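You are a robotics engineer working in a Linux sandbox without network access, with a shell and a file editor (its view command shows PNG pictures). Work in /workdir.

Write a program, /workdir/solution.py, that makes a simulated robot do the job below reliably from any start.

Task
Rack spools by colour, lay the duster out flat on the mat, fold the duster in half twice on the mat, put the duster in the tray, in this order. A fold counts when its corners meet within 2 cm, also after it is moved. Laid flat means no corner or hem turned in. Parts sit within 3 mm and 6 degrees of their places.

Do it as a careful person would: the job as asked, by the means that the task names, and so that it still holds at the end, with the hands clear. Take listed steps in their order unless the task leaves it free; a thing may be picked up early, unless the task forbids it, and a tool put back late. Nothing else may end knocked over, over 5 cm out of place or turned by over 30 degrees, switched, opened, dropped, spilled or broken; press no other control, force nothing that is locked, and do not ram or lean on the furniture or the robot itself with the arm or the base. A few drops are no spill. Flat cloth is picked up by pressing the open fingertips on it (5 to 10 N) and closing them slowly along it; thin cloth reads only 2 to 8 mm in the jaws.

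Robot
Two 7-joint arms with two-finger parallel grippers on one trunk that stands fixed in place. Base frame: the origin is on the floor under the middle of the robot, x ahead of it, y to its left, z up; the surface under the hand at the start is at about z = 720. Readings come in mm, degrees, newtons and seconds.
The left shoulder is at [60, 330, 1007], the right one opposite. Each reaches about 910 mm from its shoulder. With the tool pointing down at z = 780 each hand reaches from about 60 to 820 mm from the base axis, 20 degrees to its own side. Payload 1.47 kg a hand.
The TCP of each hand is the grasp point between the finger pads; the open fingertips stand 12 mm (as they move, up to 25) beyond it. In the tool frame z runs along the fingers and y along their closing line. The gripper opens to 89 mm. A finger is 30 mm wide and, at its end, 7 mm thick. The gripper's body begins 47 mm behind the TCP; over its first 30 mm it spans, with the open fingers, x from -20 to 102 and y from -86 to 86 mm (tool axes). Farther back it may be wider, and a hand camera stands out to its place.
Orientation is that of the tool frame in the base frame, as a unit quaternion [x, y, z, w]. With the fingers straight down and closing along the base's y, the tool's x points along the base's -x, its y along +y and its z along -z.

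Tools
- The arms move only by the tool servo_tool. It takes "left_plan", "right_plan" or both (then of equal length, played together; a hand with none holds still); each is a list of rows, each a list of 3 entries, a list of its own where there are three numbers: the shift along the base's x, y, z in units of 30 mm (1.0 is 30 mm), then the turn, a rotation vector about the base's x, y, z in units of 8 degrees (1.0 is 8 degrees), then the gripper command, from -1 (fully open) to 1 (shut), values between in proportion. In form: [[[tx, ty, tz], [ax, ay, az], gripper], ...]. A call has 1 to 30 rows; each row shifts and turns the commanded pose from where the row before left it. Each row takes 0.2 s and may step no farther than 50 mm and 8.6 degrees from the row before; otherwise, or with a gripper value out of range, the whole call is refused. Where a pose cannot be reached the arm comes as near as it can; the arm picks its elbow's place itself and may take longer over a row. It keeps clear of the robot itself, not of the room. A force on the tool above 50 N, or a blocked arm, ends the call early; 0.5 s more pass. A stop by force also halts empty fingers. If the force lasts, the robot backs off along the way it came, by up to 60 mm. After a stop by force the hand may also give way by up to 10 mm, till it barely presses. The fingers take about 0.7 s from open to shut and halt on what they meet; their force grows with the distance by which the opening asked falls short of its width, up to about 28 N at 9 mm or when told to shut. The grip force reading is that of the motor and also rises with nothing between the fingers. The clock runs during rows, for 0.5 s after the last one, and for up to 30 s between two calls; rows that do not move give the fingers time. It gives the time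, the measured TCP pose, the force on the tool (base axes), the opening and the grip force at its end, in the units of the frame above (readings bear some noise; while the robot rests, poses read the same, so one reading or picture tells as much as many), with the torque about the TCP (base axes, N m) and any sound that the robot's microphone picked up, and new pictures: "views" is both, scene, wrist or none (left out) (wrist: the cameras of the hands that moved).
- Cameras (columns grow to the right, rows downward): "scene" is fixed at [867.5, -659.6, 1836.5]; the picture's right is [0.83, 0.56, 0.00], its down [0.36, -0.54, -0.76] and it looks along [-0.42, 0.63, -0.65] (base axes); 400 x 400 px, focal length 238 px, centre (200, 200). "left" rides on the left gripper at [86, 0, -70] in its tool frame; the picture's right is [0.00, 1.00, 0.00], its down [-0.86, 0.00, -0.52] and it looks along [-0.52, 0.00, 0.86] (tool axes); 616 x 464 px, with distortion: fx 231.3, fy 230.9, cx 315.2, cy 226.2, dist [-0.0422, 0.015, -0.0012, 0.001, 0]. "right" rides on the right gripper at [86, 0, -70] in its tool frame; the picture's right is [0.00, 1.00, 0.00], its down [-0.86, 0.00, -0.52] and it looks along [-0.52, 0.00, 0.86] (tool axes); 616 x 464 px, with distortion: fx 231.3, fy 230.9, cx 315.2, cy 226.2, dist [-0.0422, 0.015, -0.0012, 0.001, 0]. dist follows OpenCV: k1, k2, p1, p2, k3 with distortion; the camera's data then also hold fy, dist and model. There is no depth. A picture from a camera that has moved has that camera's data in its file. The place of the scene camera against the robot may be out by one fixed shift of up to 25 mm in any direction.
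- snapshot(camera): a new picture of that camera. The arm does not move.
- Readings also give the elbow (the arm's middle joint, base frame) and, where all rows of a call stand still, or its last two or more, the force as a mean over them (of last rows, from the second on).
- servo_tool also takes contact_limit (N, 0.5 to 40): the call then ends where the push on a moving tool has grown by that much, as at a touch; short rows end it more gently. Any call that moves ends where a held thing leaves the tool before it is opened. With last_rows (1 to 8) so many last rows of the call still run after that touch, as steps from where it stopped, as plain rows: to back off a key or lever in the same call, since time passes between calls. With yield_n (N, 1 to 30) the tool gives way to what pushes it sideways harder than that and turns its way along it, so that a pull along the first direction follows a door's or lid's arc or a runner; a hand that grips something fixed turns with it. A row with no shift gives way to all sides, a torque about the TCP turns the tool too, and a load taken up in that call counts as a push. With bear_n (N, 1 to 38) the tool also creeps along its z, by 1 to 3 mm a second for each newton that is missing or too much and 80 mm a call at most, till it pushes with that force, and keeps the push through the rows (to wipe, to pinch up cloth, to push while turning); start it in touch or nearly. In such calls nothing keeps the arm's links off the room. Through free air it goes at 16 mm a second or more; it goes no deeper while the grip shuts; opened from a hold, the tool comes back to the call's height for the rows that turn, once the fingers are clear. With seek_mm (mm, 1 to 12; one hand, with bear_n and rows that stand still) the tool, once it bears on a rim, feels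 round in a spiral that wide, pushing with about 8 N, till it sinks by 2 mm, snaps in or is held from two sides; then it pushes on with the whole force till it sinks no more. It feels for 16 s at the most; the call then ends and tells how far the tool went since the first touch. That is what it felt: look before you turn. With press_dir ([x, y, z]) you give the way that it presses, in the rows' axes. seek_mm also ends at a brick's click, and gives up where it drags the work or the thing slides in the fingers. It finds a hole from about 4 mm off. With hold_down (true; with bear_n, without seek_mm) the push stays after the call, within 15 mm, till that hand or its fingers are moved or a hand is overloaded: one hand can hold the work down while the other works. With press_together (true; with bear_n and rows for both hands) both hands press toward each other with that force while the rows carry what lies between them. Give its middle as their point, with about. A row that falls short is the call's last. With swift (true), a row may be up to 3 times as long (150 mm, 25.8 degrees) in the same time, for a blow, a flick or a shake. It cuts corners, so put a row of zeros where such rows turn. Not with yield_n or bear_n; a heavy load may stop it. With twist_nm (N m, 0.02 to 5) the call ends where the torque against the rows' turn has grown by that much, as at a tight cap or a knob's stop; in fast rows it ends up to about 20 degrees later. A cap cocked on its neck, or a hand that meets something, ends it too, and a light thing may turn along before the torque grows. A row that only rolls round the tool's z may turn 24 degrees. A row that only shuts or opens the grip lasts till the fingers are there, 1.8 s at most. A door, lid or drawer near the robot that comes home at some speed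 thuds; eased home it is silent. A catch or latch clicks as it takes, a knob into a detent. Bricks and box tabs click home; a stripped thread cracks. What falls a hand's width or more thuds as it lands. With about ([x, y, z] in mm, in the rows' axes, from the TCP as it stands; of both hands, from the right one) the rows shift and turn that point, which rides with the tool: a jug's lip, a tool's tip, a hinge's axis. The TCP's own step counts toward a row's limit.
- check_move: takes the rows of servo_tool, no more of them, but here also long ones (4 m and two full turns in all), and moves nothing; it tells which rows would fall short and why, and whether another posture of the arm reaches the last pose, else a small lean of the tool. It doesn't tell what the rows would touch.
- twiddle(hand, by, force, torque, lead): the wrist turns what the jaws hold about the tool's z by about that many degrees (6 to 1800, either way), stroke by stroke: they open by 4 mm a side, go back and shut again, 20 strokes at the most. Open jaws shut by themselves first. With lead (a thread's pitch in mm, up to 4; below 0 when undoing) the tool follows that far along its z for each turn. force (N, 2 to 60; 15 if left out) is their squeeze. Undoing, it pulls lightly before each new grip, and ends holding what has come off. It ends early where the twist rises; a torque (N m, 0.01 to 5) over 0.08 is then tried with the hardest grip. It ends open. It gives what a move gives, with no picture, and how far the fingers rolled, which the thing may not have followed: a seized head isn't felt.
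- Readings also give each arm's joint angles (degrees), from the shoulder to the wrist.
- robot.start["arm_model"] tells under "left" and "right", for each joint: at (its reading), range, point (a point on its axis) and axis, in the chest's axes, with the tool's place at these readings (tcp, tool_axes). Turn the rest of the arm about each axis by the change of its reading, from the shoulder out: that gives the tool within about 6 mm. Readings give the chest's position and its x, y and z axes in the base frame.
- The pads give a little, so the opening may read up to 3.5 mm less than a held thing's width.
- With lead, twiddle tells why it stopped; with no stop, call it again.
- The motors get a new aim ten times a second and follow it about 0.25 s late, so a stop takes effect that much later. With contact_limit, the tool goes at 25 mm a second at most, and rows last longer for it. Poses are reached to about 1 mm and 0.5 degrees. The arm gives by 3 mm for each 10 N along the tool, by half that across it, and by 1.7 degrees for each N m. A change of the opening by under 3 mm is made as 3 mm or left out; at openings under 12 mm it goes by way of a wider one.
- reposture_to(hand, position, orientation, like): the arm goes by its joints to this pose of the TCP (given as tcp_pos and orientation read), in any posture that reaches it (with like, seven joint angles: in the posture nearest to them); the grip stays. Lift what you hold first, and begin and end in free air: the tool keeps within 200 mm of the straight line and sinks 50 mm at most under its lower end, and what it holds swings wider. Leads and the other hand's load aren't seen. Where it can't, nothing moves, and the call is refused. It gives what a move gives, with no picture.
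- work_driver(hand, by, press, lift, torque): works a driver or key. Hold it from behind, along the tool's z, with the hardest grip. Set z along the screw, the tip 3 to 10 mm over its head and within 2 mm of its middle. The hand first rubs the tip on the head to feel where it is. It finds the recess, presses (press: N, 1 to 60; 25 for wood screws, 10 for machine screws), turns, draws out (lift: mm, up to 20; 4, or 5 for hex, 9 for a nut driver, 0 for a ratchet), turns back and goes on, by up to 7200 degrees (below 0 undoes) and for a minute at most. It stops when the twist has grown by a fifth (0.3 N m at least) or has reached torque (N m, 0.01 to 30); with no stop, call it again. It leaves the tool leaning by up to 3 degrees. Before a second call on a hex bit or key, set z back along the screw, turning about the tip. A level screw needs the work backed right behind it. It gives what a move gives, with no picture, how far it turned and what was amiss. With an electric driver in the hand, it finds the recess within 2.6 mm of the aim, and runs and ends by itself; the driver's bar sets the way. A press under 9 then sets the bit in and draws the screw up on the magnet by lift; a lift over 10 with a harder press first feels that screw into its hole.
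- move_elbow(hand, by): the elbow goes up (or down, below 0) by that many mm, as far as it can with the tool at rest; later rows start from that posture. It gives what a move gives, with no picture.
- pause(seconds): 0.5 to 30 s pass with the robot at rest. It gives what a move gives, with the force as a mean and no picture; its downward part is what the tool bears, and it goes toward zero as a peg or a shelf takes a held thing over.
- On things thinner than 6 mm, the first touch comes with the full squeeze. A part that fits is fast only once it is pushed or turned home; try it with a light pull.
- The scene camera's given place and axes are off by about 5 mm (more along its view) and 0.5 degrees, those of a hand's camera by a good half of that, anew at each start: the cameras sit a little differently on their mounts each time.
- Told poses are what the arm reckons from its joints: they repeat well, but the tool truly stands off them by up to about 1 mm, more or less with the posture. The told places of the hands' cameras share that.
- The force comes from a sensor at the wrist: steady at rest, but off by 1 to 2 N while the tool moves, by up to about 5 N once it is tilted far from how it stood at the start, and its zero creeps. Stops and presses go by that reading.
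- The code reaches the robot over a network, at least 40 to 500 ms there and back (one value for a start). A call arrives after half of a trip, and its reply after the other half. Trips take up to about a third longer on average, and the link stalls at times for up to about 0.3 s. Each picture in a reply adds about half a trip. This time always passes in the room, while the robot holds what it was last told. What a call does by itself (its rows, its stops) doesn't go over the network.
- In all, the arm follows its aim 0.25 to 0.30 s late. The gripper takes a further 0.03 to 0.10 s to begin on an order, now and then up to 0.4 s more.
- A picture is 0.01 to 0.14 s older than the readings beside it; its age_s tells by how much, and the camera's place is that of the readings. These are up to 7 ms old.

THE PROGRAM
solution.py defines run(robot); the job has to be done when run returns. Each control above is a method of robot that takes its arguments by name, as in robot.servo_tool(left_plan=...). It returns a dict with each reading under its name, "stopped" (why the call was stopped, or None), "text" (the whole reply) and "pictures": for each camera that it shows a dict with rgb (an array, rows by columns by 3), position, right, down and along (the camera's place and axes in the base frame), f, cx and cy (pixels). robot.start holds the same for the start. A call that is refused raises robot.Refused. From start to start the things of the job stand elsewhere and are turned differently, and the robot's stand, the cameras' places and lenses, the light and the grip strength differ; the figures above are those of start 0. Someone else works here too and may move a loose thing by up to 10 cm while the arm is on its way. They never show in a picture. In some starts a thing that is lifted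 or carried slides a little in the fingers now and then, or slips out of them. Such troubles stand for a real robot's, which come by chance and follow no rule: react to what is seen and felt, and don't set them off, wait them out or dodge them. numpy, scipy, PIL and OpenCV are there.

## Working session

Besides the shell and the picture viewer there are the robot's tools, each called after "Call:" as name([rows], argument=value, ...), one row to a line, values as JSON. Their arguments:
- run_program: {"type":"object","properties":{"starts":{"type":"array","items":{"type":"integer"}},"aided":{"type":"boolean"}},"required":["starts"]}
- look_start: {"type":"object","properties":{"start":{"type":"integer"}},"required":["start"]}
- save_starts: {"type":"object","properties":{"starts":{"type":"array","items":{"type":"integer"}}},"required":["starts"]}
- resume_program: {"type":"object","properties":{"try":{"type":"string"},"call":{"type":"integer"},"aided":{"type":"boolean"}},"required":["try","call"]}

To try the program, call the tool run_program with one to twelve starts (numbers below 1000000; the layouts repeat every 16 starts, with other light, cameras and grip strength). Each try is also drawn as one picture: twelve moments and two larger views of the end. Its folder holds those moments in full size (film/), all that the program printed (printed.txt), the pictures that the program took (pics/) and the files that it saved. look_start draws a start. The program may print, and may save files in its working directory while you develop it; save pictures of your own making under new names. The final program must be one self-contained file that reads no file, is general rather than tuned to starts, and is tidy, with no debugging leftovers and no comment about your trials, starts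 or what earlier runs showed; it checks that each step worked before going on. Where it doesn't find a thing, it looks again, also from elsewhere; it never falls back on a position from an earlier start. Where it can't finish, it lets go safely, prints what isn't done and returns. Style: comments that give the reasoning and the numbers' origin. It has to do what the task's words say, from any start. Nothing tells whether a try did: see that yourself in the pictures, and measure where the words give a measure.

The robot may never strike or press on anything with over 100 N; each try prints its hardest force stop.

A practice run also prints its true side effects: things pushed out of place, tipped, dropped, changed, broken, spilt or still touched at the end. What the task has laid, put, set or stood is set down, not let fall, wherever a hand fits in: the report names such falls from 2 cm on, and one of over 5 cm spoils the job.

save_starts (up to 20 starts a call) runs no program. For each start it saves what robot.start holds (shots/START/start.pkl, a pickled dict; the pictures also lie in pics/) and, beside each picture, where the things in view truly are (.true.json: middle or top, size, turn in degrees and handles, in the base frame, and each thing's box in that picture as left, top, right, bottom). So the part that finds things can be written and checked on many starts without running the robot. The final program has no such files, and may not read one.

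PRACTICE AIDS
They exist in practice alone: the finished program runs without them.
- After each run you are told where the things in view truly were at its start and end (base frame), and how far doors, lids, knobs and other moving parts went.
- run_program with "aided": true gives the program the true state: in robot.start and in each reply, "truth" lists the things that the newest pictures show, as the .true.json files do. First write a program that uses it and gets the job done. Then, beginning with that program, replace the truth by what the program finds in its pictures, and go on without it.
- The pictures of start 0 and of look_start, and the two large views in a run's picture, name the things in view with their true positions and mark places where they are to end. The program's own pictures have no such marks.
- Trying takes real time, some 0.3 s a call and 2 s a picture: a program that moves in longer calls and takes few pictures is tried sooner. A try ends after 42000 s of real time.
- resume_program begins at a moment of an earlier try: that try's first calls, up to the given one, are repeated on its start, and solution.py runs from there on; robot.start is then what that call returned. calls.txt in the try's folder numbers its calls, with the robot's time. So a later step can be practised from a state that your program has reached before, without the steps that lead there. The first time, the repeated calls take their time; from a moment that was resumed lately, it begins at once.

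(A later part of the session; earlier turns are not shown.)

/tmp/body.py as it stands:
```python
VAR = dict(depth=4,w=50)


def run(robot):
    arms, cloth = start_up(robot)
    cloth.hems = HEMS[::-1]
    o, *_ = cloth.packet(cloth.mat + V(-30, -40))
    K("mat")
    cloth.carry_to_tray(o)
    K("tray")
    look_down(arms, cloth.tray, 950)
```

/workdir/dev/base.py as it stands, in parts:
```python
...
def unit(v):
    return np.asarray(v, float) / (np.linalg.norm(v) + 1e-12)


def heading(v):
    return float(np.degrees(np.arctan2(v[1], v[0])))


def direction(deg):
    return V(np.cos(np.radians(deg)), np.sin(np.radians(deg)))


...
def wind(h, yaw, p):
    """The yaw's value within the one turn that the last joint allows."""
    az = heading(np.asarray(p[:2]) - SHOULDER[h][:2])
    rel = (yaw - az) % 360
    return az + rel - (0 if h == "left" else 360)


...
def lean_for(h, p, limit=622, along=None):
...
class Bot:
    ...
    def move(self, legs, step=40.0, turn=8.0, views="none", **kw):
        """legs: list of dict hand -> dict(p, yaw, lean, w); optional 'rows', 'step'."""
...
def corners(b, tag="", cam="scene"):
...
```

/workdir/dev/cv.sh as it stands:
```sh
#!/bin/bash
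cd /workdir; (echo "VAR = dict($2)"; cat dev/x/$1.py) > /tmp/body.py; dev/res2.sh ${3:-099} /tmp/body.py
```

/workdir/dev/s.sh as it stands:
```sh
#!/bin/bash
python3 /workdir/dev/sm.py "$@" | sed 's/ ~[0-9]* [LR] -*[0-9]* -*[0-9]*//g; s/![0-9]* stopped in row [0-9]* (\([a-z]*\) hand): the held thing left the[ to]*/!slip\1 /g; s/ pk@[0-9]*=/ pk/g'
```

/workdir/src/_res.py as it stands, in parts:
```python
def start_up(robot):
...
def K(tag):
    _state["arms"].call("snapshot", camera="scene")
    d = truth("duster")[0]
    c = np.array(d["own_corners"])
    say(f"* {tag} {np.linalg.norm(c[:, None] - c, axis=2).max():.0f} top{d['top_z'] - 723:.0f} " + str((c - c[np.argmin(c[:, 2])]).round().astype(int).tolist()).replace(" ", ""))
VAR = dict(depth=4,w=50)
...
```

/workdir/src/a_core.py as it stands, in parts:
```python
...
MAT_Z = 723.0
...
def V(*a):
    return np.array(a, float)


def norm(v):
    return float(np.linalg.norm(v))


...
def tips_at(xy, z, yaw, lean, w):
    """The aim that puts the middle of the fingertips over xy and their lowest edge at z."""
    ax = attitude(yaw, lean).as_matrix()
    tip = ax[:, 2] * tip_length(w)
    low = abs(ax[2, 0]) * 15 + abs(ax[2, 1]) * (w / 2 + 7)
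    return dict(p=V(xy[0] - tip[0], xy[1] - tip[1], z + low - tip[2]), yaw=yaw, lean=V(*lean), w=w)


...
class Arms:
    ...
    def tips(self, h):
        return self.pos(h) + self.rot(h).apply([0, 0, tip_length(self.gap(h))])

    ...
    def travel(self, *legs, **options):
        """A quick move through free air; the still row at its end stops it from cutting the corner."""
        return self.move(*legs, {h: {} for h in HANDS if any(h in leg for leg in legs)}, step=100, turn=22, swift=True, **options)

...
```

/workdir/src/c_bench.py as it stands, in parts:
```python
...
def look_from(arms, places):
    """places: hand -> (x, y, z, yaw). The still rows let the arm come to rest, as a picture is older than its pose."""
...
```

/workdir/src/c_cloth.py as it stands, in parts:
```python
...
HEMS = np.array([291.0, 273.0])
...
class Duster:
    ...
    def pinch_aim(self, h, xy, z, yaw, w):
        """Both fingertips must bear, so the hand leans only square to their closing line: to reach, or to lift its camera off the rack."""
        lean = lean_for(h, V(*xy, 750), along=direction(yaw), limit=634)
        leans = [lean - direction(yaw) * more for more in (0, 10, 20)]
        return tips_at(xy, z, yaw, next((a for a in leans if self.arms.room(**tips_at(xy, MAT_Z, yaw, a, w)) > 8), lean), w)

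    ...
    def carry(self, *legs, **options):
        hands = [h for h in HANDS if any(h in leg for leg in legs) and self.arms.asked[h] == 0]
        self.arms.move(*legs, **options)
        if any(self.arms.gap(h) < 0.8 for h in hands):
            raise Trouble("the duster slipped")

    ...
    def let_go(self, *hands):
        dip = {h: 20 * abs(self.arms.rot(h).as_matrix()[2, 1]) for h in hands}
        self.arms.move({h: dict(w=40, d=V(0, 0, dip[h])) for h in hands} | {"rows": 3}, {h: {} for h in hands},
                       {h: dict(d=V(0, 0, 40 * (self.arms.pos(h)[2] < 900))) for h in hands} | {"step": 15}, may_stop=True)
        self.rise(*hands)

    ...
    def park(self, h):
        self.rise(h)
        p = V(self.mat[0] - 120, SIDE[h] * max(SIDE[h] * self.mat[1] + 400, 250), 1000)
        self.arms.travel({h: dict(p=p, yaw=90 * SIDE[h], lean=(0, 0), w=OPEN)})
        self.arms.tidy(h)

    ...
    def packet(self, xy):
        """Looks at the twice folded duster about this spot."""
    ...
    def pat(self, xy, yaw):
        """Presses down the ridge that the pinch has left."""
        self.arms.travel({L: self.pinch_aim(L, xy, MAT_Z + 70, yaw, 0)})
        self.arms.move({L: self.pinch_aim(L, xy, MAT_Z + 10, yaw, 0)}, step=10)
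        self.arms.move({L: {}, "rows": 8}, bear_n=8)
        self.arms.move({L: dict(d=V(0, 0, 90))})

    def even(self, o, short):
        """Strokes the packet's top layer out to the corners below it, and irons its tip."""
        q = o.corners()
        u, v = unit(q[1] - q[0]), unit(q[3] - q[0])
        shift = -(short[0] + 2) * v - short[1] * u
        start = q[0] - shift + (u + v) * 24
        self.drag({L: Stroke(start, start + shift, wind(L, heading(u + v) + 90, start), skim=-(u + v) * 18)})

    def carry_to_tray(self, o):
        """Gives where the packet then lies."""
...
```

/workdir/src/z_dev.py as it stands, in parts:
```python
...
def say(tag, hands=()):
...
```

```bash
cd /workdir && cat src/d_spool.py
```

```text
SPOOL_R, SPOOL_H = 23.2, 52.0
DISC_R, DISC_Z, PEG_Z = 27.0, 738.5, 778.0
GRIP_DEPTH = 15.0


def ring(centre, radius, n=48):
    return np.asarray(centre, float) + level(np.multiply.outer(np.atleast_1d(radius), direction(np.arange(n) * 360 / n).T), 0)


def rim_pixels(view, centre, radius, span):
    """Pixels of the sharpest colour step on 48 spokes about a level circle."""
    r = radius + np.arange(-span - 1, span + 1.01, 0.25)
    rgb, clear = view.sample(ring(centre, r))
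    step = cv2.blur(np.linalg.norm(rgb[8:].astype(float) - rgb[:-8], axis=2), (1, 5))
    weight = np.maximum(step - 0.6 * step.max(0), 0) * (abs(r[4:-4, None] - r[4:-4][step.argmax(0)]) < 2.5) + 1e-9
    at = r[4:-4] @ weight / weight.sum(0)
    return view.pixels(centre + (ring((0, 0, 0), 1)[0] * at[:, None])[clear.all(0) & (step.max(0) > 8)])


def fit_circle(view, centre, radius, span=5.0):
    """A level circle near the guess: its centre, its radius and the share of its rim that was seen."""
    q, share = V(*centre[:2], radius), 0.0
    for reach in (span, 2.5):
        px = rim_pixels(view, V(*q[:2], centre[2]), q[2], reach)
        if len(px) < 16:
            return centre, radius, 0.0
        xy = view.on_plane(px, centre[2])[:, :2]
        fit = least_squares(lambda c: np.linalg.norm(xy - c[:2], axis=1) - c[2], q, loss="cauchy", f_scale=0.5)
        q, share = fit.x, np.sum(abs(fit.fun) < 1.0) / 48
    return V(*q[:2], centre[2]), q[2], share


def peaks(score, least, apart):
    top = (score >= cv2.dilate(score, np.ones((apart, apart)))) & (score > least)
    return sorted(np.argwhere(top)[:, ::-1], key=lambda c: -score[c[1], c[0]])


def colour_at(view, pts):
    rgb, clear = view.sample(np.reshape(pts, (1, -1, 3)))
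    return np.median(rgb[clear], axis=0) if clear.sum() >= 6 else None


def find_flanges(view, centre, half, z):
    """Spool tops near level z: an even, pale ring round a dark bore. Gives each one's centre and radius as drawn on that level."""
    plan = Plan(centre, half, z, 1.5)
    rgb, clear = plan.draw(view)
    pale = rgb.min(2).astype(np.float32) + 1
    r = np.hypot(*np.mgrid[-12:13, -12:13]) * plan.scale
    face, bore = (((r > a) & (r < b)) / np.sum((r > a) & (r < b)) for a, b in ((9, 18), (-1, 3.5)))
    mean = cv2.filter2D(pale, -1, face)
    spread = np.sqrt(np.maximum(cv2.filter2D(pale * pale, -1, face) - mean * mean, 0))
    score = (mean - cv2.filter2D(pale, -1, bore) - 2 * spread) / (mean + 20) * clear * (cv2.filter2D(rgb.max(2).astype(np.float32), -1, face) < 1.35 * mean)
    found = []
    for cell in peaks(score, 0.3, 15)[:12]:
        c, radius, share = fit_circle(view, V(*plan.mm(cell), z), SPOOL_R)
        if share > 0.5 and abs(radius - SPOOL_R) < 5 and norm(c[:2] - plan.mm(cell)) < 4:
            found.append((c, radius))
    return found


def find_discs(view, centre, half):
    """The rack's free pegs: round patches with wood about them. Gives each one's centre and colour."""
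    plan = Plan(centre, half, DISC_Z, 2.0)
    rgb, clear = plan.draw(view)
    soft = cv2.GaussianBlur(rgb.astype(np.float32), (0, 0), 0.7)
    score = 0
    for u in direction(np.arange(0, 360, 15)).T:
        inner, outer = (np.roll(soft, np.round(u * r / plan.scale).astype(int), (0, 1)) for r in (DISC_R - 4, DISC_R + 3))
        score = score + np.minimum(np.linalg.norm(inner - outer, axis=2) / 35, 1) / 24
    found = []
    for cell in peaks(cv2.GaussianBlur(score * clear, (0, 0), 1.0), 0.6, 15)[:20]:
        c, radius, share = fit_circle(view, V(*plan.mm(cell), DISC_Z), DISC_R, 4)
        if share > 0.55 and abs(radius - DISC_R) < 1.5:
            wood, colour = colour_at(view, ring(c, DISC_R + 3)), colour_at(view, ring(c, (14, 21)))
            if wood is not None and blueness(wood) < blueness(np.median(rgb[clear], axis=0)) - 0.04:
                found.append((c, colour))
    return found


def thread_colour(view, top, others):
    """The colour of the thread on the side that faces the camera, where no flange hides it; None if too little shows."""
    facing = heading(view.eye[:2] - top[:2])
    pts = np.array([[*(top[:2] + 19 * direction(facing + a)), top[2] - d] for a in range(-40, 41, 10) for d in range(10, 45, 3)])
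    seen = np.ones(len(pts), bool)
    for c, depths in [(top, (0,))] + [(c, (0, 15, 30)) for c in others if c is not top]:
        for z in c[2] - V(*depths):
            cross = pts + (view.eye - pts) * ((z - pts[:, 2]) / (view.eye[2] - pts[:, 2]))[:, None]
            seen &= (np.linalg.norm(cross[:, :2] - c[:2], axis=1) > SPOOL_R + 3) | (pts[:, 2] > z)
    return colour_at(view, pts[seen]) if seen.sum() >= 18 else None


def find_lying(view, centre, half, z, step):
    """Spools on their side with the axis at level z: even thread between two pale rims. Gives score, centre and heading, best first."""
    soft = cv2.GaussianBlur(view.rgb, (0, 0), 0.7).astype(np.float32)
    layers = np.dstack([soft, cv2.dilate(soft.min(2), np.ones((2, 2)))])
    # Rows of three points over the top: the middle of each flange's rim, then the thread, which lies 2.5 mm deeper.
    model = np.array([[a, *(r * direction(up))] for a, r in ((-24.5, 22.5), (24.5, 22.5), (-17, 20), (-6, 20), (6, 20), (17, 20)) for up in (55, 90, 125)])
    plan = Plan(centre, half, z + 20, step)
    rgb, clear = plan.draw(view)
    wide = Plan(centre, 200, z, 10).draw(view)
    odd = clear & (np.linalg.norm(rgb - np.median(wide[0][wide[1]], axis=0), axis=2) > 20)
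    if not odd.any():
        return []
    score, axis = np.zeros(odd.shape, np.float32), np.zeros(odd.shape)
    for turn in np.arange(0, 180, 4 * step):
        pts = level(plan.xy[odd][:30000], z)[:, None] + Rot.from_euler("z", turn, degrees=True).apply(model)
        got = cv2.remap(layers, view.pixels(pts).astype(np.float32), None, cv2.INTER_LINEAR)
        rim, thread = got[:, :6, 3].reshape(-1, 2, 3).mean(2).min(1), got[:, 6:, :3]
        new = np.zeros_like(score)
        new.flat[np.flatnonzero(odd)[:30000]] = (rim - thread.min(2).mean(1) - 2 * thread.std(1).mean(1)) / (rim + 60)
        score, axis = np.maximum(score, new), np.where(new > score, turn, axis)
    found = []
    for c, r in peaks(score, 0.08, int(30 / step)):
        good = (np.linalg.norm(plan.xy - plan.xy[r, c], axis=2) < 14) & (score > 0.8 * score[r, c])
        found.append((score[r, c], V(*plan.xy[good].mean(0), z), heading(direction(2 * axis[good]).sum(1)) / 2))
    return found


def tone(rgb, white):
    """A colour as hue (a unit vector that shrinks to nothing for greys) and lightness, judged against a white of the same picture."""
    r, g, b = (np.asarray(rgb, float) + 12) / (np.asarray(white, float) + 12)
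    hue = V(r - (g + b) / 2, 0.87 * (g - b)) / (r + g + b)
    return V(*(hue / max(norm(hue), 0.15)), (r + g + b) / 3)


def merge(items, within):
    """Groups (place, value) pairs that lie together: their mean place and the mean of the values that are known."""
    groups = []
    for place, value in items:
        near = [g for g in groups if norm(g[0][0] - place) < within]
        (near[0] if near else groups.append([]) or groups[-1]).append((place, value))
    known = [[v for _, v in g if v is not None] for g in groups]
    return [(np.mean([p for p, _ in g], axis=0), np.mean(k, axis=0) if k else None) for g, k in zip(groups, known)]


def even_row(marks):
    """The evenly spaced straight row that most of these points lie on: its places from the near end on, or [] if there is none."""
    marks, best = np.reshape(marks, (-1, 3)), []
    for a, b in combinations(marks, 2):
        if 2 * DISC_R < norm(b - a) < 3 * DISC_R:
            start, step = a, (b - a) * np.sign(b[0] - a[0])
            for within in (14, 5, 4):
                k = np.round((marks - start) @ step / (step @ step))
                on = np.linalg.norm(marks - start - np.outer(k, step), axis=1) < within
                if len(set(k[on])) > 1:
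                    step, start = np.polyfit(k[on], marks[on], 1)
            if len(set(k[on])) > max(len(best) - 1, 2) and np.ptp(k[on]) < len(set(k[on])) + 2:
                best = list(start + np.outer(np.arange(k[on].min(), k[on].max() + 1), step))
    return best


class Spools:
    """Puts each spool on the peg of its colour, with the right hand."""

    def __init__(self, arms, mat):
        self.arms, self.mat = arms, V(*mat[:2])
        self.field = self.mat + V(55, -240), (275, 420)
        self.loose, self.racked, self.pegs, self.views, self.maybe = [], [], [], [], []
        self.home = None

    def survey(self, shift=(0, 0)):
        """Looks from both sides of the field, so that every spool shows its thread at least once."""
        self.views = [look_from(self.arms, {R: (*(self.mat + V(dx, dy) + shift), 1050, yaw)})[0] for dx, dy, yaw in ((-50, -280, -90), (40, -380, -270))]
        discs = [find_discs(view, *self.field) for view in self.views]
        # A top at the rack's height is 18 mm nearer and so looks 1.3 mm wider than one over the table.
        tops = [[view.on_plane(view.pixels(c), (DISC_Z if radius > SPOOL_R + 0.85 else self.floor(c, False)) + SPOOL_H)[0]
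                 for c, radius in find_flanges(view, *self.field, TABLE_Z + SPOOL_H)] for view in self.views]
        row = even_row([c for seen in discs for c, _ in seen] + [c - V(0, 0, SPOOL_H) for c in sum(tops, []) if c[2] > DISC_Z + SPOOL_H - 5])
        if len(row) == len(self.pegs):
            self.pegs = [(c, colour) for c, (_, colour) in zip(row, self.pegs)]
        elif len(row) > len(self.pegs) and not self.racked:
            self.pegs = [(c, None) for c in row]
        elif row:
            step = row[1] - row[0]
            self.pegs = [(row[0] + step * np.round((c - row[0]) @ step / (step @ step)), colour) for c, colour in self.pegs]
        spools, paints = [], []
        for view, seen, here in zip(self.views, discs, tops):
            seen = [(d, colour) for d, colour in seen if self.on_peg(d + V(0, 0, SPOOL_H))]
            # The white disc with its peg looks like a spool's top too.
            here = [c for c in here if self.on_peg(c) or all(norm(view.pixels(c) - view.pixels(d)) > 8 for d, _ in seen)]
            if here:
                white = np.median([colour_at(view, ring(c, (10, 16))) for c in here], axis=0)
                paints += [(c, tone(colour, white)) for c, colour in seen]
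                spools += [(c, None if (colour := thread_colour(view, c, here)) is None else tone(colour, white)) for c in here]
        self.pegs = [(c, merge([(c, colour)] + paints, 12)[0][1] if colour is None else colour) for c, colour in self.pegs]
        spools = merge(spools, 12)
        self.racked = [c for c, _ in spools if self.on_peg(c)]
        self.loose = [s for s in spools if not self.on_peg(s[0])]
        say(f"survey loose {len(self.loose)} racked {len(self.racked)} pegs {len(self.pegs)} row {len(row)}")  # dev

    def floor(self, p, rack=True):
        """The height of what a spool would rest on at this place."""
        if rack and any(norm(c[:2] - p[:2]) < 38 for c, _ in self.pegs):
            return DISC_Z
        return MAT_Z if max(abs(p[:2] - self.mat)) < 180 else TABLE_Z

    def on_peg(self, top):
        return any(norm(top - c - V(0, 0, SPOOL_H)) < 7 for c, _ in self.pegs)

    def free_pegs(self):
        return [p for p in self.pegs if not any(norm((c - p[0])[:2]) < 12 for c in self.racked)]

    def pairs(self):
        """Spools and pegs matched by colour. Thread is about 0.6 as light as the paint of its peg."""
        spools, pegs = ([t for t in things if t[1] is not None] for things in (self.loose, self.free_pegs()))
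        cost = np.array([[norm(s[1] / [1, 1, 0.6] - p[1]) for p in pegs] for s in spools]).reshape(len(spools), len(pegs))
        return [(spools[i][0], pegs[j][0]) for i, j in zip(*linear_sum_assignment(cost)) if cost[i, j] < 0.6]

    def room(self, p, yaw, pitch, w=62):
        """How far the open hand stays from the other things when its TCP is at p; below 0 if it touches one or can't get there."""
        lean = direction(yaw) * pitch
        wrist = p + attitude(yaw, lean).apply([0, 0, -150])
        camera = p + attitude(yaw, lean).apply([115, 0, -60])
        if yaw_room(R, yaw, p) < 15 or stretch_of(R, p, lean) > 632 or max(wrist[0] + 45, camera[0]) > self.mat[0] + 345:
            return -99.0
        fingers = [[x, (w / 2 + out) * s, z] for x in (-15, 0, 15) for s in (1, -1) for out, z in ((0, 22), (8, 22), (15, 0), (26, -25))]
        hand = p + attitude(yaw, lean).apply(fingers + [[x, y, -47] for x in (-20, 40, 102) for y in (-40, 0, 40)])
        things = [(c, SPOOL_R) for c in self.racked + [c for c, _ in self.loose] if norm((c - p)[:2]) > 20]
        things += [(c, 34) for c, _ in self.pegs] + [(V(*c[:2], PEG_Z), 4) for c, _ in self.pegs]
        return min([15.0] + [np.where(hand[:, 2] < c[2] + 3, np.linalg.norm(hand[:, :2] - c[:2], axis=1), 99).min() - r for c, r in things])

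    def grasp(self, top, peg):
        """Room, yaw and pitch for taking a standing spool. The pitch stays as the hand turns, so it must suit the peg too."""
        pitches = [a for a in (0, -8, -16, -24, -32) if stretch_of(R, V(*peg[:2], 780), V(-a, 0)) < 630]
        options = [(self.room(top - V(0, 0, GRIP_DEPTH), yaw, pitch), yaw, pitch) for pitch in pitches for yaw in np.arange(-360, 30, 15.0)]
        return max(options, key=lambda o: o[0] + o[2] / 4 - abs(o[1] + 180) / 60, default=(-99.0, 0, 0))

    def ease(self, top, peg):
        """Spools with room for the fingers and a free way to their peg go first, and among them those near the rack."""
        way = np.linspace(top[:2], peg[:2] - V(0, 72), 12)
        blocking = sum(np.linalg.norm(way - c[:2], axis=1).min() < 66 for c, _ in self.loose if c is not top)
        return min(self.grasp(top, peg)[0], 6) - 3 * blocking - 0.005 * abs(top[1] - peg[1])

    def holding(self):
        return self.arms.asked[R] == 0 and 38 < self.arms.gap(R) < 56

    def seize(self, p, yaw, pitch):
        """Comes straight down from above, feeling for anything in the way, and shuts."""
        arms = self.arms
        self.home = p, yaw, pitch
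        arms.move({R: dict(p=V(*p[:2], max(p[2] + 50, 815)))})
        arms.move({R: dict(p=p)}, step=5, contact_limit=4)
        arms.move({R: dict(w=0)}, may_stop=True)
        if not self.holding():
            raise Trouble("the fingers did not close on the spool")
        self.loose = [s for s in self.loose if norm((s[0] - p)[:2]) > 20]

    def carry(self, stops, yaw, lean):
        """Carries a spool 10 mm over the table, so that it stays standing if it slips, and higher only over things in the way."""
        path = [self.arms.pos(R)[:2]]
        for stop in stops:
            path += list(np.linspace(path[-1], stop[:2], 2 + int(norm(stop[:2] - path[-1]) / 20))[1:])
        # (top, how near the spool or the fingers come to touch it, room to leave). A spool can slide by 39 mm and still be held.
        things = [(c, 50, 41) for c in self.racked + [c for c, _ in self.loose]] + [(c, 66, 10) for c in self.racked + [c for c, _ in self.loose]]
        things += [(c, 62, 10) for c, _ in self.pegs] + [(V(*c[:2], PEG_Z), 40, 41) for c, _ in self.pegs]
        # While a spool is not accounted for it may lie anywhere.
        low = MAT_Z + 8 + 50 * (len(self.loose) + 1 < len(self.free_pegs()))
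        foot = [max([low] + [c[2] + room for c, near, room in things if norm(c[:2] - xy) < near]) for xy in path]
        legs = [{R: dict(p=V(*xy, max(foot[max(i - 1, 0):i + 2]) + SPOOL_H - GRIP_DEPTH))} for i, xy in enumerate(path)]
        self.arms.move(legs[0], {R: dict(yaw=yaw, lean=lean)}, *legs[1:], {R: {}}, step=40, turn=16, swift=True)
        if not self.holding():
            raise Trouble("a spool slipped out")

    def take(self, top, peg):
        """Looks once more from just above the spool, since it may have been moved, and takes it. Gives the hand's pitch."""
        for _ in range(3):
            room, yaw, pitch = self.grasp(top, peg)
            if room < -8:
                raise Trouble("the hand can't get at a spool")
            self.arms.travel({R: dict(p=V(*top[:2], top[2] + 64), yaw=yaw, lean=direction(yaw) * pitch, w=62)}, {R: {}, "rows": 2}, views="wrist")
            seen = [c for c, radius in find_flanges(self.arms.view(R), top, 18, top[2]) if abs(radius - SPOOL_R) < 1.5]
            if not seen:
                break
            top, moved = seen[0], norm(seen[0] - top)
            say(f"take room {room:.0f} moved {moved:.1f} {top.round(1)}", [R])  # dev
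            if moved < 8:
                self.seize(top - V(0, 0, GRIP_DEPTH), yaw, pitch)
                return pitch
        raise Trouble("a spool has gone from its place")

    def sight(self, peg):
        """The peg's place from 200 mm above it, unless a spool stands on its disc."""
        if any(norm((c - peg)[:2]) < DISC_R + SPOOL_R for c, _ in self.loose):
            return peg
        view, = look_from(self.arms, {R: (peg[0] - 70, peg[1], 870, -180)})
        disc, _, share = fit_circle(view, peg, DISC_R)
        say(f"disc {(disc - peg).round(1)} share {share:.2f}")  # dev
        if share < 0.5 or norm(disc - peg) > 5:
            raise Trouble("a peg is not where it was")
        return disc

    def put(self, disc, pitch):
        """Comes to the peg from beside the rack, with the fingers closing across it, and lowers the spool until it stands."""
        arms = self.arms
        self.carry([disc + V(0, 72 * np.sign(arms.pos(R)[1] - disc[1]), 0), disc], -180, V(-pitch, 0))
        seat = disc + V(0, 0, SPOOL_H - GRIP_DEPTH)
        for second in (False, True):
            if second:
                arms.move({R: {}, "rows": 3}, bear_n=8, seek_mm=5, press_dir=[0, 0, -1], may_stop=True)
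            arms.move({R: dict(z=seat[2] - 8)}, step=5, contact_limit=6, may_stop=True)
            high = arms.pos(R)[2] - seat[2]
            say(f"down {(arms.pos(R) - seat).round(1)}")  # dev
            # On the peg's top it stops 40 mm high, and is then worth a search for the bore; higher, it has slid and is better taken anew.
            if not self.holding() or not -6 < high < 45:
                break
            if high < 36:
                self.release()
                self.racked.append(disc + V(0, 0, SPOOL_H))
                return
        raise Trouble("a spool does not go on its peg")

    def set_down(self, p, yaw, pitch, tip_to=None):
        """Carries the spool to this pose, and lowers it until it rests."""
        self.carry([p], yaw, direction(yaw) * pitch)
        if tip_to is not None:
            self.arms.move({R: dict(z=self.arms.pos(R)[2] + 6)}, {R: dict(lean=direction(yaw) * tip_to)}, {R: {}})
        self.arms.move({R: dict(z=p[2] - 8)}, step=5, contact_limit=4, may_stop=True)
        self.release()

    def release(self):
        arms = self.arms
        arms.move({R: dict(w=min(max(arms.gap(R) + 16, 60), 70))}, may_stop=True)
        arms.move({R: dict(z=max(arms.pos(R)[2], 845))}, step=25, may_stop=True)

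    def fallen(self):
        """A spool that lies on its side: whatever looks like one in the survey is checked from straight above."""
        standing = [c - V(0, 0, d) for c in self.racked + [c for c, _ in self.loose] for d in (0, 26, 52)]
        maybe = [(score, c) for view in self.views for score, c, _ in find_lying(view, *self.field, TABLE_Z + 22.5, 3.0)
                 if all(norm(view.pixels(c) - view.pixels(s)) > 12 for s in standing)]
        log("maybe", [(round(float(s), 2), c[:2].round().tolist()) for s, c in maybe])  # dev
        self.maybe = [c for c, score in sorted(merge([(c, score) for score, c in maybe], 25), key=lambda m: -m[1])[:5]]
        for c in self.maybe:
            for _ in range(2):
                yaw = azimuth(R, c) - 180
                view, = look_from(self.arms, {R: (*(c[:2] + 70 * direction(yaw)), 890, yaw)})
                found = find_lying(view, c, 30, self.floor(c) + 22.5, 1.0)
                log("close", c.round(), [(round(float(s), 2), p.round(1).tolist(), round(a)) for s, p, a in found[:2]])  # dev
                if not found or found[0][0] < 0.15:
                    break
                if norm((found[0][1] - c)[:2]) < 12:
                    return found[0][1:]
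                c = found[0][1]
        return None

    def stand_up(self, centre, axis):
        """Takes a lying spool and stands it on a free place, or just lays it there if only a grip by its ends finds room.

        With the camera side down the hand may lean 20 degrees before it meets the table, with it up 68; the two make a quarter turn.
        """
        p = centre + V(0, 0, 10)
        options = [(self.room(p, yaw, pitch, w) - cost, yaw, pitch, w, along) for along, pitch, w, cost in ((0, 20, 62, 0), (0, 0, 62, 9), (90, 0, 70, 9))
                   for yaw in wind(R, axis + along + V(0, 180), p)]
        _, yaw, pitch, w, along = max(options)
        say(f"stand {[round(o[0]) for o in options]}")  # dev
        if self.room(p, yaw, pitch, w) < -8:
            raise Trouble("the hand can't get at a fallen spool")
        self.arms.travel({R: dict(p=V(*p[:2], 850), yaw=yaw, lean=direction(yaw) * pitch, w=w)})
        self.seize(p, yaw, pitch)
        # Places on the spool's own side of the rack; the one with the most room for the spool and the wrist behind it is taken.
        side = np.sign(p[1] - self.pegs[0][0][1])
        spots = [V(x, self.pegs[0][0][1] + side * dy, TABLE_Z + 28) for x in (500, 600) for dy in (150, 250)]
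        others = [c for c in self.maybe + [c for c, _ in self.loose] if norm((c - p)[:2]) > 30]
        spot = max(spots, key=lambda s: min([120] + [norm(c[:2] - s[:2] + V(back, 0)) for c in others for back in (0, 80, 160)]))
        self.set_down(spot, along - 180, pitch, -68 if pitch else None)

    def rack_all(self):
        """True once a survey shows a spool on every peg. Each round of trouble starts from a new survey, from a new place."""
        fruitless = 0
        for attempt in range(16):
            try:
                self.survey(direction(137 * attempt) * 45 * (attempt > 1))
                pairs = self.pairs()
                if self.pegs and not self.free_pegs() and not self.loose:
                    return True
                # A fallen spool goes first, as it could lie in the way of the others.
                if len(self.loose) < len(self.free_pegs()) and (lying := self.fallen()):
                    self.stand_up(*lying)
                    continue
                if not pairs and (fruitless := fruitless + 1) > 3:
                    break
                while pairs:
                    top, peg = pairs.pop(max(range(len(pairs)), key=lambda i: self.ease(*pairs[i])))
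                    disc = self.sight(peg)
                    self.put(disc, self.take(top, disc))
            except Trouble as trouble:
                say("trouble " + str(trouble), [R])  # dev
                self.clear_hand()
        return False

    def clear_hand(self):
        """After trouble: a spool that is still held goes back to where it came from."""
        try:
            if self.holding():
                self.set_down(*self.home)
        except Trouble:
            pass
        self.release()
```

```bash
cd /workdir && cat dev/sm.py; dev/s.sh 138 | sed -E 's/=[0-9.]+\/f/:/g'
```

```text
import sys,re,glob
# compact log: sm.py RUN [starts]
r=sys.argv[1]; ds=[f'runs/{r}_start{s}' for s in sys.argv[2:]] or sorted(glob.glob(f'runs/{r}_start*'),key=lambda d:int(d.split('start')[-1]))
for d in ds:
    out=f"== {d.split('start')[-1]}:"
    for l in open(d+'/log.txt'):
        m=re.match(r'\[(\d+) t=\d+\] (.*)',l)
        if not m:
            if l.startswith('   !') and 'changed by as much' not in l: out+=' !'+re.sub(r'\s+',' ',l[4:])[:60].strip()
            if l.startswith('   ~'): out+=' ~'+' '.join(l.split()[2:6]).replace('right','R').replace('left','L')
            continue
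        n,t=m.groups(); op=re.search(r'open ([\d.]+)',t); op=op.group(1).lstrip('0') if op else ''
        if t.startswith('found'): out+=f'\n  @{n} {op}'
        elif t.startswith('tip'): out+=' len'+t.split('length ')[1]
        elif t.startswith('pinch'): out+=' g'+'/'.join(re.findall(r' g([\d.]+)',t))
        elif t.startswith('span'): out+=' '+t.replace(' ','')
        elif t.startswith('triangle'): out+=f' tri@{n}'
        elif t.startswith('advance'): out+=' adv'+t.split()[1]
        elif t.startswith('LOOK'): out+=f' @{n}={op}'
        elif t.startswith('sides'): out+='/f'+str(round(float(t.split('fault ')[1])))
        elif t.startswith('pair'): out+=' p'+(t[5:] if '(' not in t else ''.join(re.findall(r'\d',t)))
        elif t.startswith('layers'): out+=' '+re.sub(r'\s+',' ',t[7:]).replace('. ',' ').replace('.]',']').replace('[ ','[').replace(' over ','')
        elif t.startswith('width'): out+='({}x{})'.format(*re.findall(r'\d+',t)[:2])
        elif t.startswith('roll'): out+=' roll'+t.split()[2]
        elif t.startswith('fold 1'): out+=f' F1@{n}'
        elif t.startswith('packet'):
            c=eval(t[t.index('[['):]) if '[[' in t else None
            import numpy as np
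            out+=f' pk@{n}'+(f'={max(np.linalg.norm(np.subtract(a,b)) for a in c for b in c):.0f}' if c else '')
        elif t.startswith('TROUBLE'): out+=' X('+t[8:].split(' |')[0].replace('the ','')[:32]+')'
        elif t.startswith(('FLAT','DUSTER','SPOOLS','*')): out+=' '+t.split(' |')[0]
    print(out)
== 128:
  @11 .26 g2.0 len336 g2.4 span393 tri@43 adv40 g2.9 @70:21 p02un @78:12 pbend1 @86:11 pbend1 @94:14 pbend3 @102:14 pbend3 @108:13 p13 @116:10 p02un @124:4 p03 @132:3 FLAT g2.0/2.4 F1@140 F1@142(301x139) * u 0.5 pk6 pk7 [0 0][0.5 0.5] high 3 g3.5 pk24 pk29 pk24 pk22 [25 2][-6.8 3.3] high 0 X(corners do not meet) DUSTER False
== 129:
  @10 .31 g2.4 len374 g2.4 span400 tri@42 adv38 g1.9 @69:21 p02un @77:15 proll0 @85:14 p0un2un @93:12 psweep0 @101:21 p0un2un @109:15 proll0 @117:15 p0un2un @126:22 psweep0 @134:26 p0un2un @142:21 X(duster does not come flat) DUSTER False
== 130:
  @10 .28 g2.0 len332 g2.4 span396 tri@42 adv7 adv35 g2.4 @76:33 p02un @84:16 proll2 @92:39 p02un @100:17 psweep2 @108:19 p02un @116:19 proll2 @124:45 p02un @132:12 psweep2 @140:17 p02un @148:16 proll2 @156:42 p02un @164:17 psweep2 @172:19 p02un @180:19 X(duster does not come flat) DUSTER False
== 131:
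  @9 .24 g7.2 len256 g2.0 len352 g1.6 g2.4 span384 tri@54 X(a hand has no room for its move) DUSTER False
== 132:
  @9 .29 g2.5 len377 g2.9 span385 tri@42 adv47 g3.2 @69:25 p02un @77:8 pbend1 @83:6 p13 @91:6 p02un @99:6 p13 @108:2 FLAT g2.5/2.5 F1@116 F1@118(297x140) * u 0.5 pk9 pk9 [0 0][4.5 1.3] high 3 g3.6 pk20 pk28 pk27 pk26 [30 4][10.9 6.2] high 0 X(corners do not meet) DUSTER False
== 133:
  @10 .31 g2.0 len358 g2.8 span390 tri@42 adv47 g2.0 @69:27 p02un @77:8 pbend1 @83:7 p03 @91:3 FLAT g2.0/2.4 F1@99 F1@101(303x141) * u 0.5 pk10 pk11 [2 0][3.4 1.5] high 5 g4.4 pk29 pk39 pk36 pk35 [35 2][16.8 3.3] high 2 X(corners do not meet) DUSTER False
== 134:
  @9 .27 g1.6 g2.4 len304 g4.4 span326 !41 right hand out of reach, approached as far as the arm ca X(out of reach) DUSTER False
== 135:
  @10 .31 g1.9 len346 g2.4 span390 tri@42 adv63 g2.4 @69:20 p02un @77:11 pbend1 @84:3 FLAT g3.2/2.4 F1@92 F1@95(281x148) * u 0.5 pk15 pk15 [4 0][7.1 2.5] high 5 g2.4 pk15 pk14 pk15 pk15 [17 2][6.4 2.7] high 7 X(corners do not meet) DUSTER False
== 136:
  @10 .29 g2.4 len378 g1.9 span397 tri@42 adv44 g1.9 @69:12 p02un @77:4 FLAT g2.9/2.9 F1@85 F1@87(301x140) * u 0.5 pk12 pk12 [0 0][7.4 1.4] high 2 g1.9 pk14 pk12 pk11 pk11 [2 2][5.7 4.6] high 4 DUSTER True
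== 137:
  @9 .33 g1.9 len369 g6.5 span399 tri@41 adv62 g2.4 @68:16 p02un @76:19 proll0 @84:32 p0un2un @92:8 p13 @100:2 FLAT g2.4/2.4 F1@108 F1@110(301x140) * u -1.5 pk4 pk4 [2 0][3.8 0.4] high 1 g3.5 pk13 pk22 pk21 pk18 [22 0][-16.7 0 ] high 0 X(corners do not meet) DUSTER False
== 138:
  @9 .27 g2.0 len375 g2.3 span397 tri@42 adv52 g2.9 @69:32 p02un @77:13 proll2 @85:34 p02un @93:12 p13 @101:3 FLAT g2.3/2.3 F1@109 F1@111(299x138) * u -3.5 pk12 pk13 [0 0][7.8 0.6] high 5 g2.9 pk20 pk31 pk31 pk31 [3 14][9.9 6.5] high -0 X(corners do not meet) DUSTER False
== 139:
  @9 .3 g2.0 len369 g2.0 span393 tri@41 adv44 g2.4 @68:32 p02un @76:19 proll0 @84:20 p0un2un @92:18 psweep0 @100:24 p0un2un @108:25 psweep0 @116:26 p0un2un @125:25 proll0 @133:30 p0un2un @142:17 X(duster does not come flat) DUSTER False
```

```bash
cd /workdir && cat > dev/x/c6.py <<'E'


def run(robot):
    arms, cloth = start_up(robot)
    cloth.hems = HEMS[::-1]
    o, *_ = cloth.packet(cloth.mat + V(-30, -40))
    K("mat")
    xy = cloth.carry_to_tray(o)
    K("tray")
    for _ in range(2):
        o, short, over, high = cloth.packet(xy)
        if norm(short) <= 9:
            break
        cloth.even(o, short)
        K("even")
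E
dev/cv.sh c6 "depth=0,w=42" 138
```

```text
built
```

Call:
resume_program(try="138_start133", call=109, aided=true)

```text
start 133: the program ran to its end; ended at 346 s after 35 calls; force stops 0; side effects: none; picture: runs/141_start133/film.png
truly, at the start (base frame, mm): spool middle [522.0, -315.0, 746.0], turned -111.0 degrees; spool middle [424.0, -279.0, 746.0], turned -122.0 degrees; spool middle [685.0, -358.0, 746.0], turned -49.0 degrees; spool middle [543.0, -240.0, 746.0], turned 153.0 degrees; spool middle [435.0, -370.0, 746.0], turned -135.0 degrees; spool middle [701.0, -268.0, 746.0], turned 61.0 degrees; duster middle [481.0, 428.0, 734.0], its own corners [[506.0, 545.0, 721.0], [475.0, 458.0, 720.0], [448.0, 404.0, 741.0], [557.0, 490.0, 721.0]], 31% lying open; mat top [600.0, 75.0, 723.0], turned -90.0 degrees; duster tray top [730.0, 400.0, 724.0], turned -90.0 degrees; blue shorts middle [604.0, -698.0, 740.0], its own corners (two of the hem, then the upper outer ends) [[666.0, -774.0, 751.0], [566.0, -705.0, 721.0], [669.0, -686.0, 722.0], [642.0, -793.0, 730.0]], the middle of its top edge [714.0, -754.0, 723.0], 25% lying open
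truly, at the end (base frame, mm): spool middle [522.0, -315.0, 746.0], turned -111.0 degrees; spool middle [424.0, -279.0, 746.0], turned -122.0 degrees; spool middle [685.0, -358.0, 746.0], turned -49.0 degrees; spool middle [543.0, -240.0, 746.0], turned 153.0 degrees; spool middle [435.0, -370.0, 746.0], turned -135.0 degrees; spool middle [701.0, -268.0, 746.0], turned 61.0 degrees; duster middle [740.0, 365.0, 727.0], its own corners [[702.0, 292.0, 732.0], [697.0, 292.0, 732.0], [694.0, 293.0, 725.0], [688.0, 291.0, 738.0]], 26% lying open; mat top [600.0, 75.0, 723.0], turned -90.0 degrees; duster tray top [730.0, 399.0, 724.0], turned -90.0 degrees; tray middle [730.0, 399.0, 731.0], turned -90.0 degrees; spool rack middle [605.0, -155.0, 749.0], turned -90.0 degrees; mug middle [915.0, 692.0, 767.0], turned -50.0 degrees
```

```bash
cd /workdir && dev/s.sh 141; ls runs/141_start133/ | grep png
```

```text
== 133: pk11 [2 0][3.2 1.3] high 5 * mat 11 top15 [[3,-4,1],[0,1,1],[0,0,0],[3,2,10]] g2.0 pk17 pk23 pk23 * tray 22 top22 [[11,2,2],[0,1,1],[0,0,0],[6,19,10]] pk22 [16 10][5.7 6 ] high 1 * even 15 top20 [[8,-1,7],[3,-1,7],[0,0,0],[-6,-2,13]] pk15 [0 0][-2.7 2.1] high 0
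film.png
p002_scene.png
p003_left.png
p004_left.png
p005_scene.png
p011_scene.png
p014_scene.png
p017_scene.png
p022_scene.png
p023_left.png
p024_left.png
p033_scene.png
p034_left.png
p035_left.png
```

Call:
resume_program(try="138_start137", call=118, aided=true)

```text
start 137: the program ran to its end; ended at 366 s after 24 calls; force stops 0; side effects: none; picture: runs/142_start137/film.png
truly, at the start (base frame, mm): spool middle [570.0, -417.0, 746.0], turned -19.0 degrees; spool middle [474.0, -346.0, 746.0], turned -55.0 degrees; spool middle [717.0, -467.0, 746.0], turned -45.0 degrees; spool middle [600.0, -326.0, 746.0], turned -2.0 degrees; spool middle [454.0, -445.0, 746.0], turned 10.0 degrees; spool middle [667.0, -346.0, 746.0], turned 19.0 degrees; duster middle [468.0, 258.0, 735.0], its own corners [[476.0, 380.0, 721.0], [443.0, 270.0, 721.0], [436.0, 210.0, 731.0], [517.0, 299.0, 721.0]], 33% lying open; mat top [600.0, -25.0, 723.0], turned -90.0 degrees; duster tray top [730.0, 300.0, 724.0], turned -90.0 degrees; tray middle [730.0, 300.0, 731.0], turned -90.0 degrees; blue shorts middle [604.0, -798.0, 740.0], its own corners (two of the hem, then the upper outer ends) [[666.0, -874.0, 751.0], [566.0, -805.0, 721.0], [669.0, -786.0, 722.0], [642.0, -893.0, 730.0]], the middle of its top edge [714.0, -854.0, 723.0], 25% lying open
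truly, at the end (base frame, mm): spool middle [570.0, -417.0, 746.0], turned -19.0 degrees; spool middle [474.0, -346.0, 746.0], turned -55.0 degrees; spool middle [717.0, -467.0, 746.0], turned -45.0 degrees; spool middle [600.0, -326.0, 746.0], turned -2.0 degrees; spool middle [454.0, -445.0, 746.0], turned 10.0 degrees; spool middle [667.0, -346.0, 746.0], turned 19.0 degrees; duster middle [730.0, 285.0, 727.0], its own corners [[672.0, 208.0, 727.0], [672.0, 209.0, 725.0], [669.0, 209.0, 725.0], [673.0, 215.0, 728.0]], 26% lying open; mat top [600.0, -25.0, 723.0], turned -90.0 degrees; duster tray top [730.0, 300.0, 724.0], turned -90.0 degrees; tray middle [730.0, 300.0, 731.0], turned -90.0 degrees; spool rack middle [605.0, -255.0, 749.0], turned -90.0 degrees; mug middle [915.0, 592.0, 767.0], turned -50.0 degrees
```

```bash
cd /workdir && dev/s.sh 142; cat dev/pk.py; python3 dev/raw.py 2>&1 | tail -3; cat dev/raw.py
```

```text
== 137: pk4 [2 0][4 0.5] high 1 * mat 4 top12 [[-2,-2,2],[0,0,0],[-3,1,0],[-2,2,3]] g1.9 pk7 pk9 pk8 * tray 8 top16 [[0,-1,2],[0,0,0],[-3,0,0],[1,6,3]] pk8 [7 2][2.9 2.9] high 4
exec(open('/workdir/dev/off.py').read())
# pk.py cols scale half files : top views centred on the duster
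cols,sc,half=int(sys.argv[1]),float(sys.argv[2]),float(sys.argv[3]); T=[]
for f in files(sys.argv[4:]):
    v=load(f); d=tr(v,'duster')[0]
    pl=Plan(V(*d['centre'][:2]) if 'centre' in d else V(*d['middle'][:2]),half,727,sc); im=pl.draw(v)[0]
    for i,c in enumerate(d['own_corners']): mark(im,pl,v.on_plane(v.pixels(c),727)[0],txt=f'{i}')
    cv2.putText(im,os.path.dirname(f).split('/')[-1].replace('_start','s')+' '+os.path.basename(f)[1:4]+f" t{d['top_z']-723:.0f}",(3,im.shape[0]-6),0,.45,(255,255,255),1)
    T.append(im)
show(T,cols)
    cols,sc,half=int(sys.argv[1]),float(sys.argv[2]),int(sys.argv[3]); T=[]
                     ~~~~~~~~^^^
IndexError: list index out of range
exec(open('/workdir/dev/off.py').read())
# raw.py cols scale half files : raw picture round the duster's true middle
cols,sc,half=int(sys.argv[1]),float(sys.argv[2]),int(sys.argv[3]); T=[]
for f in files(sys.argv[4:]):
    v=load(f); d=tr(v,'duster')
    c=v.pixels(V(*d[0].get('centre',d[0].get('middle')))) if d else V(308,200)
    x,y=int(np.clip(c[0],half*1.3,v.rgb.shape[1]-half*1.3)),int(np.clip(c[1],half,v.rgb.shape[0]-half))
    im=cv2.resize(v.rgb[y-half:y+half,x-int(half*1.3):x+int(half*1.3)],None,fx=sc,fy=sc,interpolation=cv2.INTER_CUBIC)
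    cv2.putText(im,os.path.dirname(f).split('/')[-1].replace('_start','s')+' '+os.path.basename(f)[1:4],(3,15),0,.5,(255,255,255),1)
    T.append(im)
show(T,cols)
```

```bash
cd /workdir && python3 dev/raw.py 3 1.4 150 141s133:3l,23l,34l 141s133:4l,24l,35l
```

```text
(no output)
```

View /workdir/dev/v/a.png

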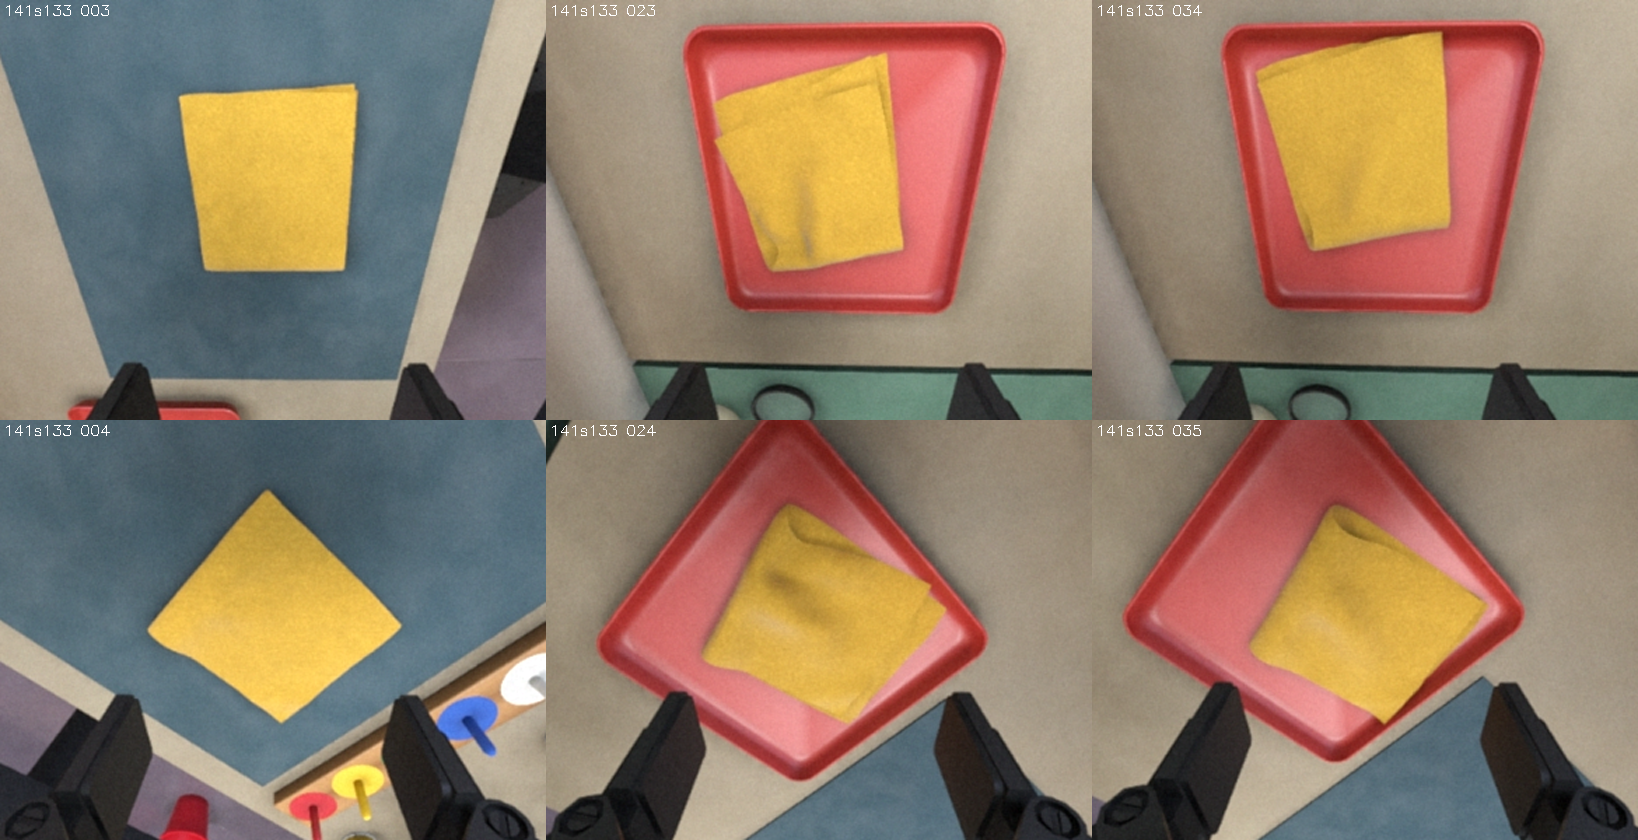

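```bash
cd /workdir && cat > dev/x/c7.py <<'E'


def run(robot):
    arms, cloth = start_up(robot)
    cloth.hems = HEMS[::-1]
    o, *_ = cloth.packet(cloth.mat + V(-30, -40))
    K("mat")
    q = o.corners()
    way = unit(q[2] - q[0])
    w, inner = VAR["w"], VAR["inner"]
    spot = q[2] + way * (w / 2 - inner)
    yaw = wind(L, heading(way) + 90, spot)
    def aim(height):
        a = cloth.pinch_aim(L, spot, MAT_Z + height, yaw, w)
        return {L: tips_at(spot, MAT_Z + height, yaw, a["lean"] - way * VAR["roll"], w)}
    arms.travel(aim(85))
    arms.move(aim(26))
    arms.move(aim(2), step=5, contact_limit=12, may_stop=True)
    arms.move({L: {}, "rows": 3}, bear_n=7)
    say("* down", [L])
    arms.move({L: {}}, {L: dict(w=14, d=V(*(-way * (w - 14) / 2), 0)), "rows": 6}, {L: dict(w=0, d=V(*(-way * 7), 0))}, {L: {}, "rows": 3}, bear_n=7, may_stop=True)
    say("pinch", [L])
    K("pinched")
    look_from(arms, {R: (*(q[2] + V(-40, -170)), 860, -100)})
    cloth.park(R)
    axes = np.array([direction(cloth.tray[2]), direction(cloth.tray[2] + 90)])
    spot = arms.tips(L)[:2]
    T = VAR["tilt"]
    route = [(cloth.tray[:2] + V(x, y) @ axes, height, roll) for x, y, height, roll in ((-30, -130, 40, T), (15, 30, 40, T), (20, 70, 16, T / 2), (58, 54, 6, 0))]
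    route = [(spot + way * 25, 35, 10)] + [stop for stop in route[:2] if stop[0][1] > spot[1] + 30] + route[2:]
    cloth.carry(*[{L: tips_at(xy, MAT_Z + height, yaw, lean_for(L, V(*xy, 750 + height), base=-way * roll, limit=634), 0)} for xy, height, roll in route], step=10)
    K("carried")
    cloth.let_go(L)
    cloth.pat(route[-1][0] + way * 5, yaw)
    K("tray")
    cloth.packet(cloth.tray[:2])
E
dev/cv.sh c7 "w=40,inner=24,roll=3,tilt=20" 138
```

```text
built
```

Call:
resume_program(try="138_start133", call=109, aided=true)

```text
start 133: the program crashed; ended at 311 s after 15 calls; force stops 0; side effects: none; picture: runs/143_start133/film.png
truly, at the start (base frame, mm): spool middle [522.0, -315.0, 746.0], turned -111.0 degrees; spool middle [424.0, -279.0, 746.0], turned -122.0 degrees; spool middle [685.0, -358.0, 746.0], turned -49.0 degrees; spool middle [543.0, -240.0, 746.0], turned 153.0 degrees; spool middle [435.0, -370.0, 746.0], turned -135.0 degrees; spool middle [701.0, -268.0, 746.0], turned 61.0 degrees; duster middle [481.0, 428.0, 734.0], its own corners [[506.0, 545.0, 721.0], [475.0, 458.0, 720.0], [448.0, 404.0, 741.0], [557.0, 490.0, 721.0]], 31% lying open; mat top [600.0, 75.0, 723.0], turned -90.0 degrees; duster tray top [730.0, 400.0, 724.0], turned -90.0 degrees; blue shorts middle [604.0, -698.0, 740.0], its own corners (two of the hem, then the upper outer ends) [[666.0, -774.0, 751.0], [566.0, -705.0, 721.0], [669.0, -686.0, 722.0], [642.0, -793.0, 730.0]], the middle of its top edge [714.0, -754.0, 723.0], 25% lying open
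truly, at the end (base frame, mm): spool middle [522.0, -315.0, 746.0], turned -111.0 degrees; spool middle [424.0, -279.0, 746.0], turned -122.0 degrees; spool middle [685.0, -358.0, 746.0], turned -49.0 degrees; spool middle [543.0, -240.0, 746.0], turned 153.0 degrees; spool middle [435.0, -370.0, 746.0], turned -135.0 degrees; spool middle [701.0, -268.0, 746.0], turned 61.0 degrees; duster middle [574.0, 29.0, 726.0], its own corners [[514.0, -44.0, 725.0], [509.0, -42.0, 725.0], [509.0, -43.0, 724.0], [515.0, -38.0, 734.0]], 27% lying open; mat top [600.0, 75.0, 723.0], turned -90.0 degrees; duster tray top [730.0, 400.0, 724.0], turned -90.0 degrees; tray middle [730.0, 400.0, 731.0], turned -90.0 degrees; mug middle [915.0, 692.0, 767.0], turned -50.0 degrees; spool rack middle [605.0, -155.0, 749.0], turned -90.0 degrees
Traceback (most recent call last):
  File "solution.py", line 1672, in run
    cloth.carry(*[{L: tips_at(xy, MAT_Z + height, yaw, lean_for(L, V(*xy, 750 + height), base=-way * roll, limit=634), 0)} for xy, height, roll in route], step=10)
    ~~~~~~~~~~~^^^^^^^^^^^^^^^^^^^^^^^^^^^^^^^^^^^^^^^^^^^^^^^^^^^^^^^^^^^^^^^^^^^^^^^^^^^^^^^^^^^^^^^^^^^^^^^^^^^^^^^^^^^^^^^^^^^^^^^^^^^^^^^^^^^^^^^^^^^^^^^^^^^^
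  File "solution.py", line 642, in carry
    raise Trouble("the duster slipped")
<run_path>.Trouble: the duster slipped
```

```bash
cd /workdir && dev/s.sh 143; ls runs/143_start133/ | grep -E "p0.*(left|right).png"
```

```text
== 133: pk11 [2 0][3.2 1.3] high 5 * mat 11 top15 [[3,-4,1],[0,1,1],[0,0,0],[3,2,10]] * down g0.0 * pinched 13 top20 [[5,-1,1],[0,1,1],[0,0,0],[5,6,10]]
p003_left.png
p004_left.png
p012_right.png
```

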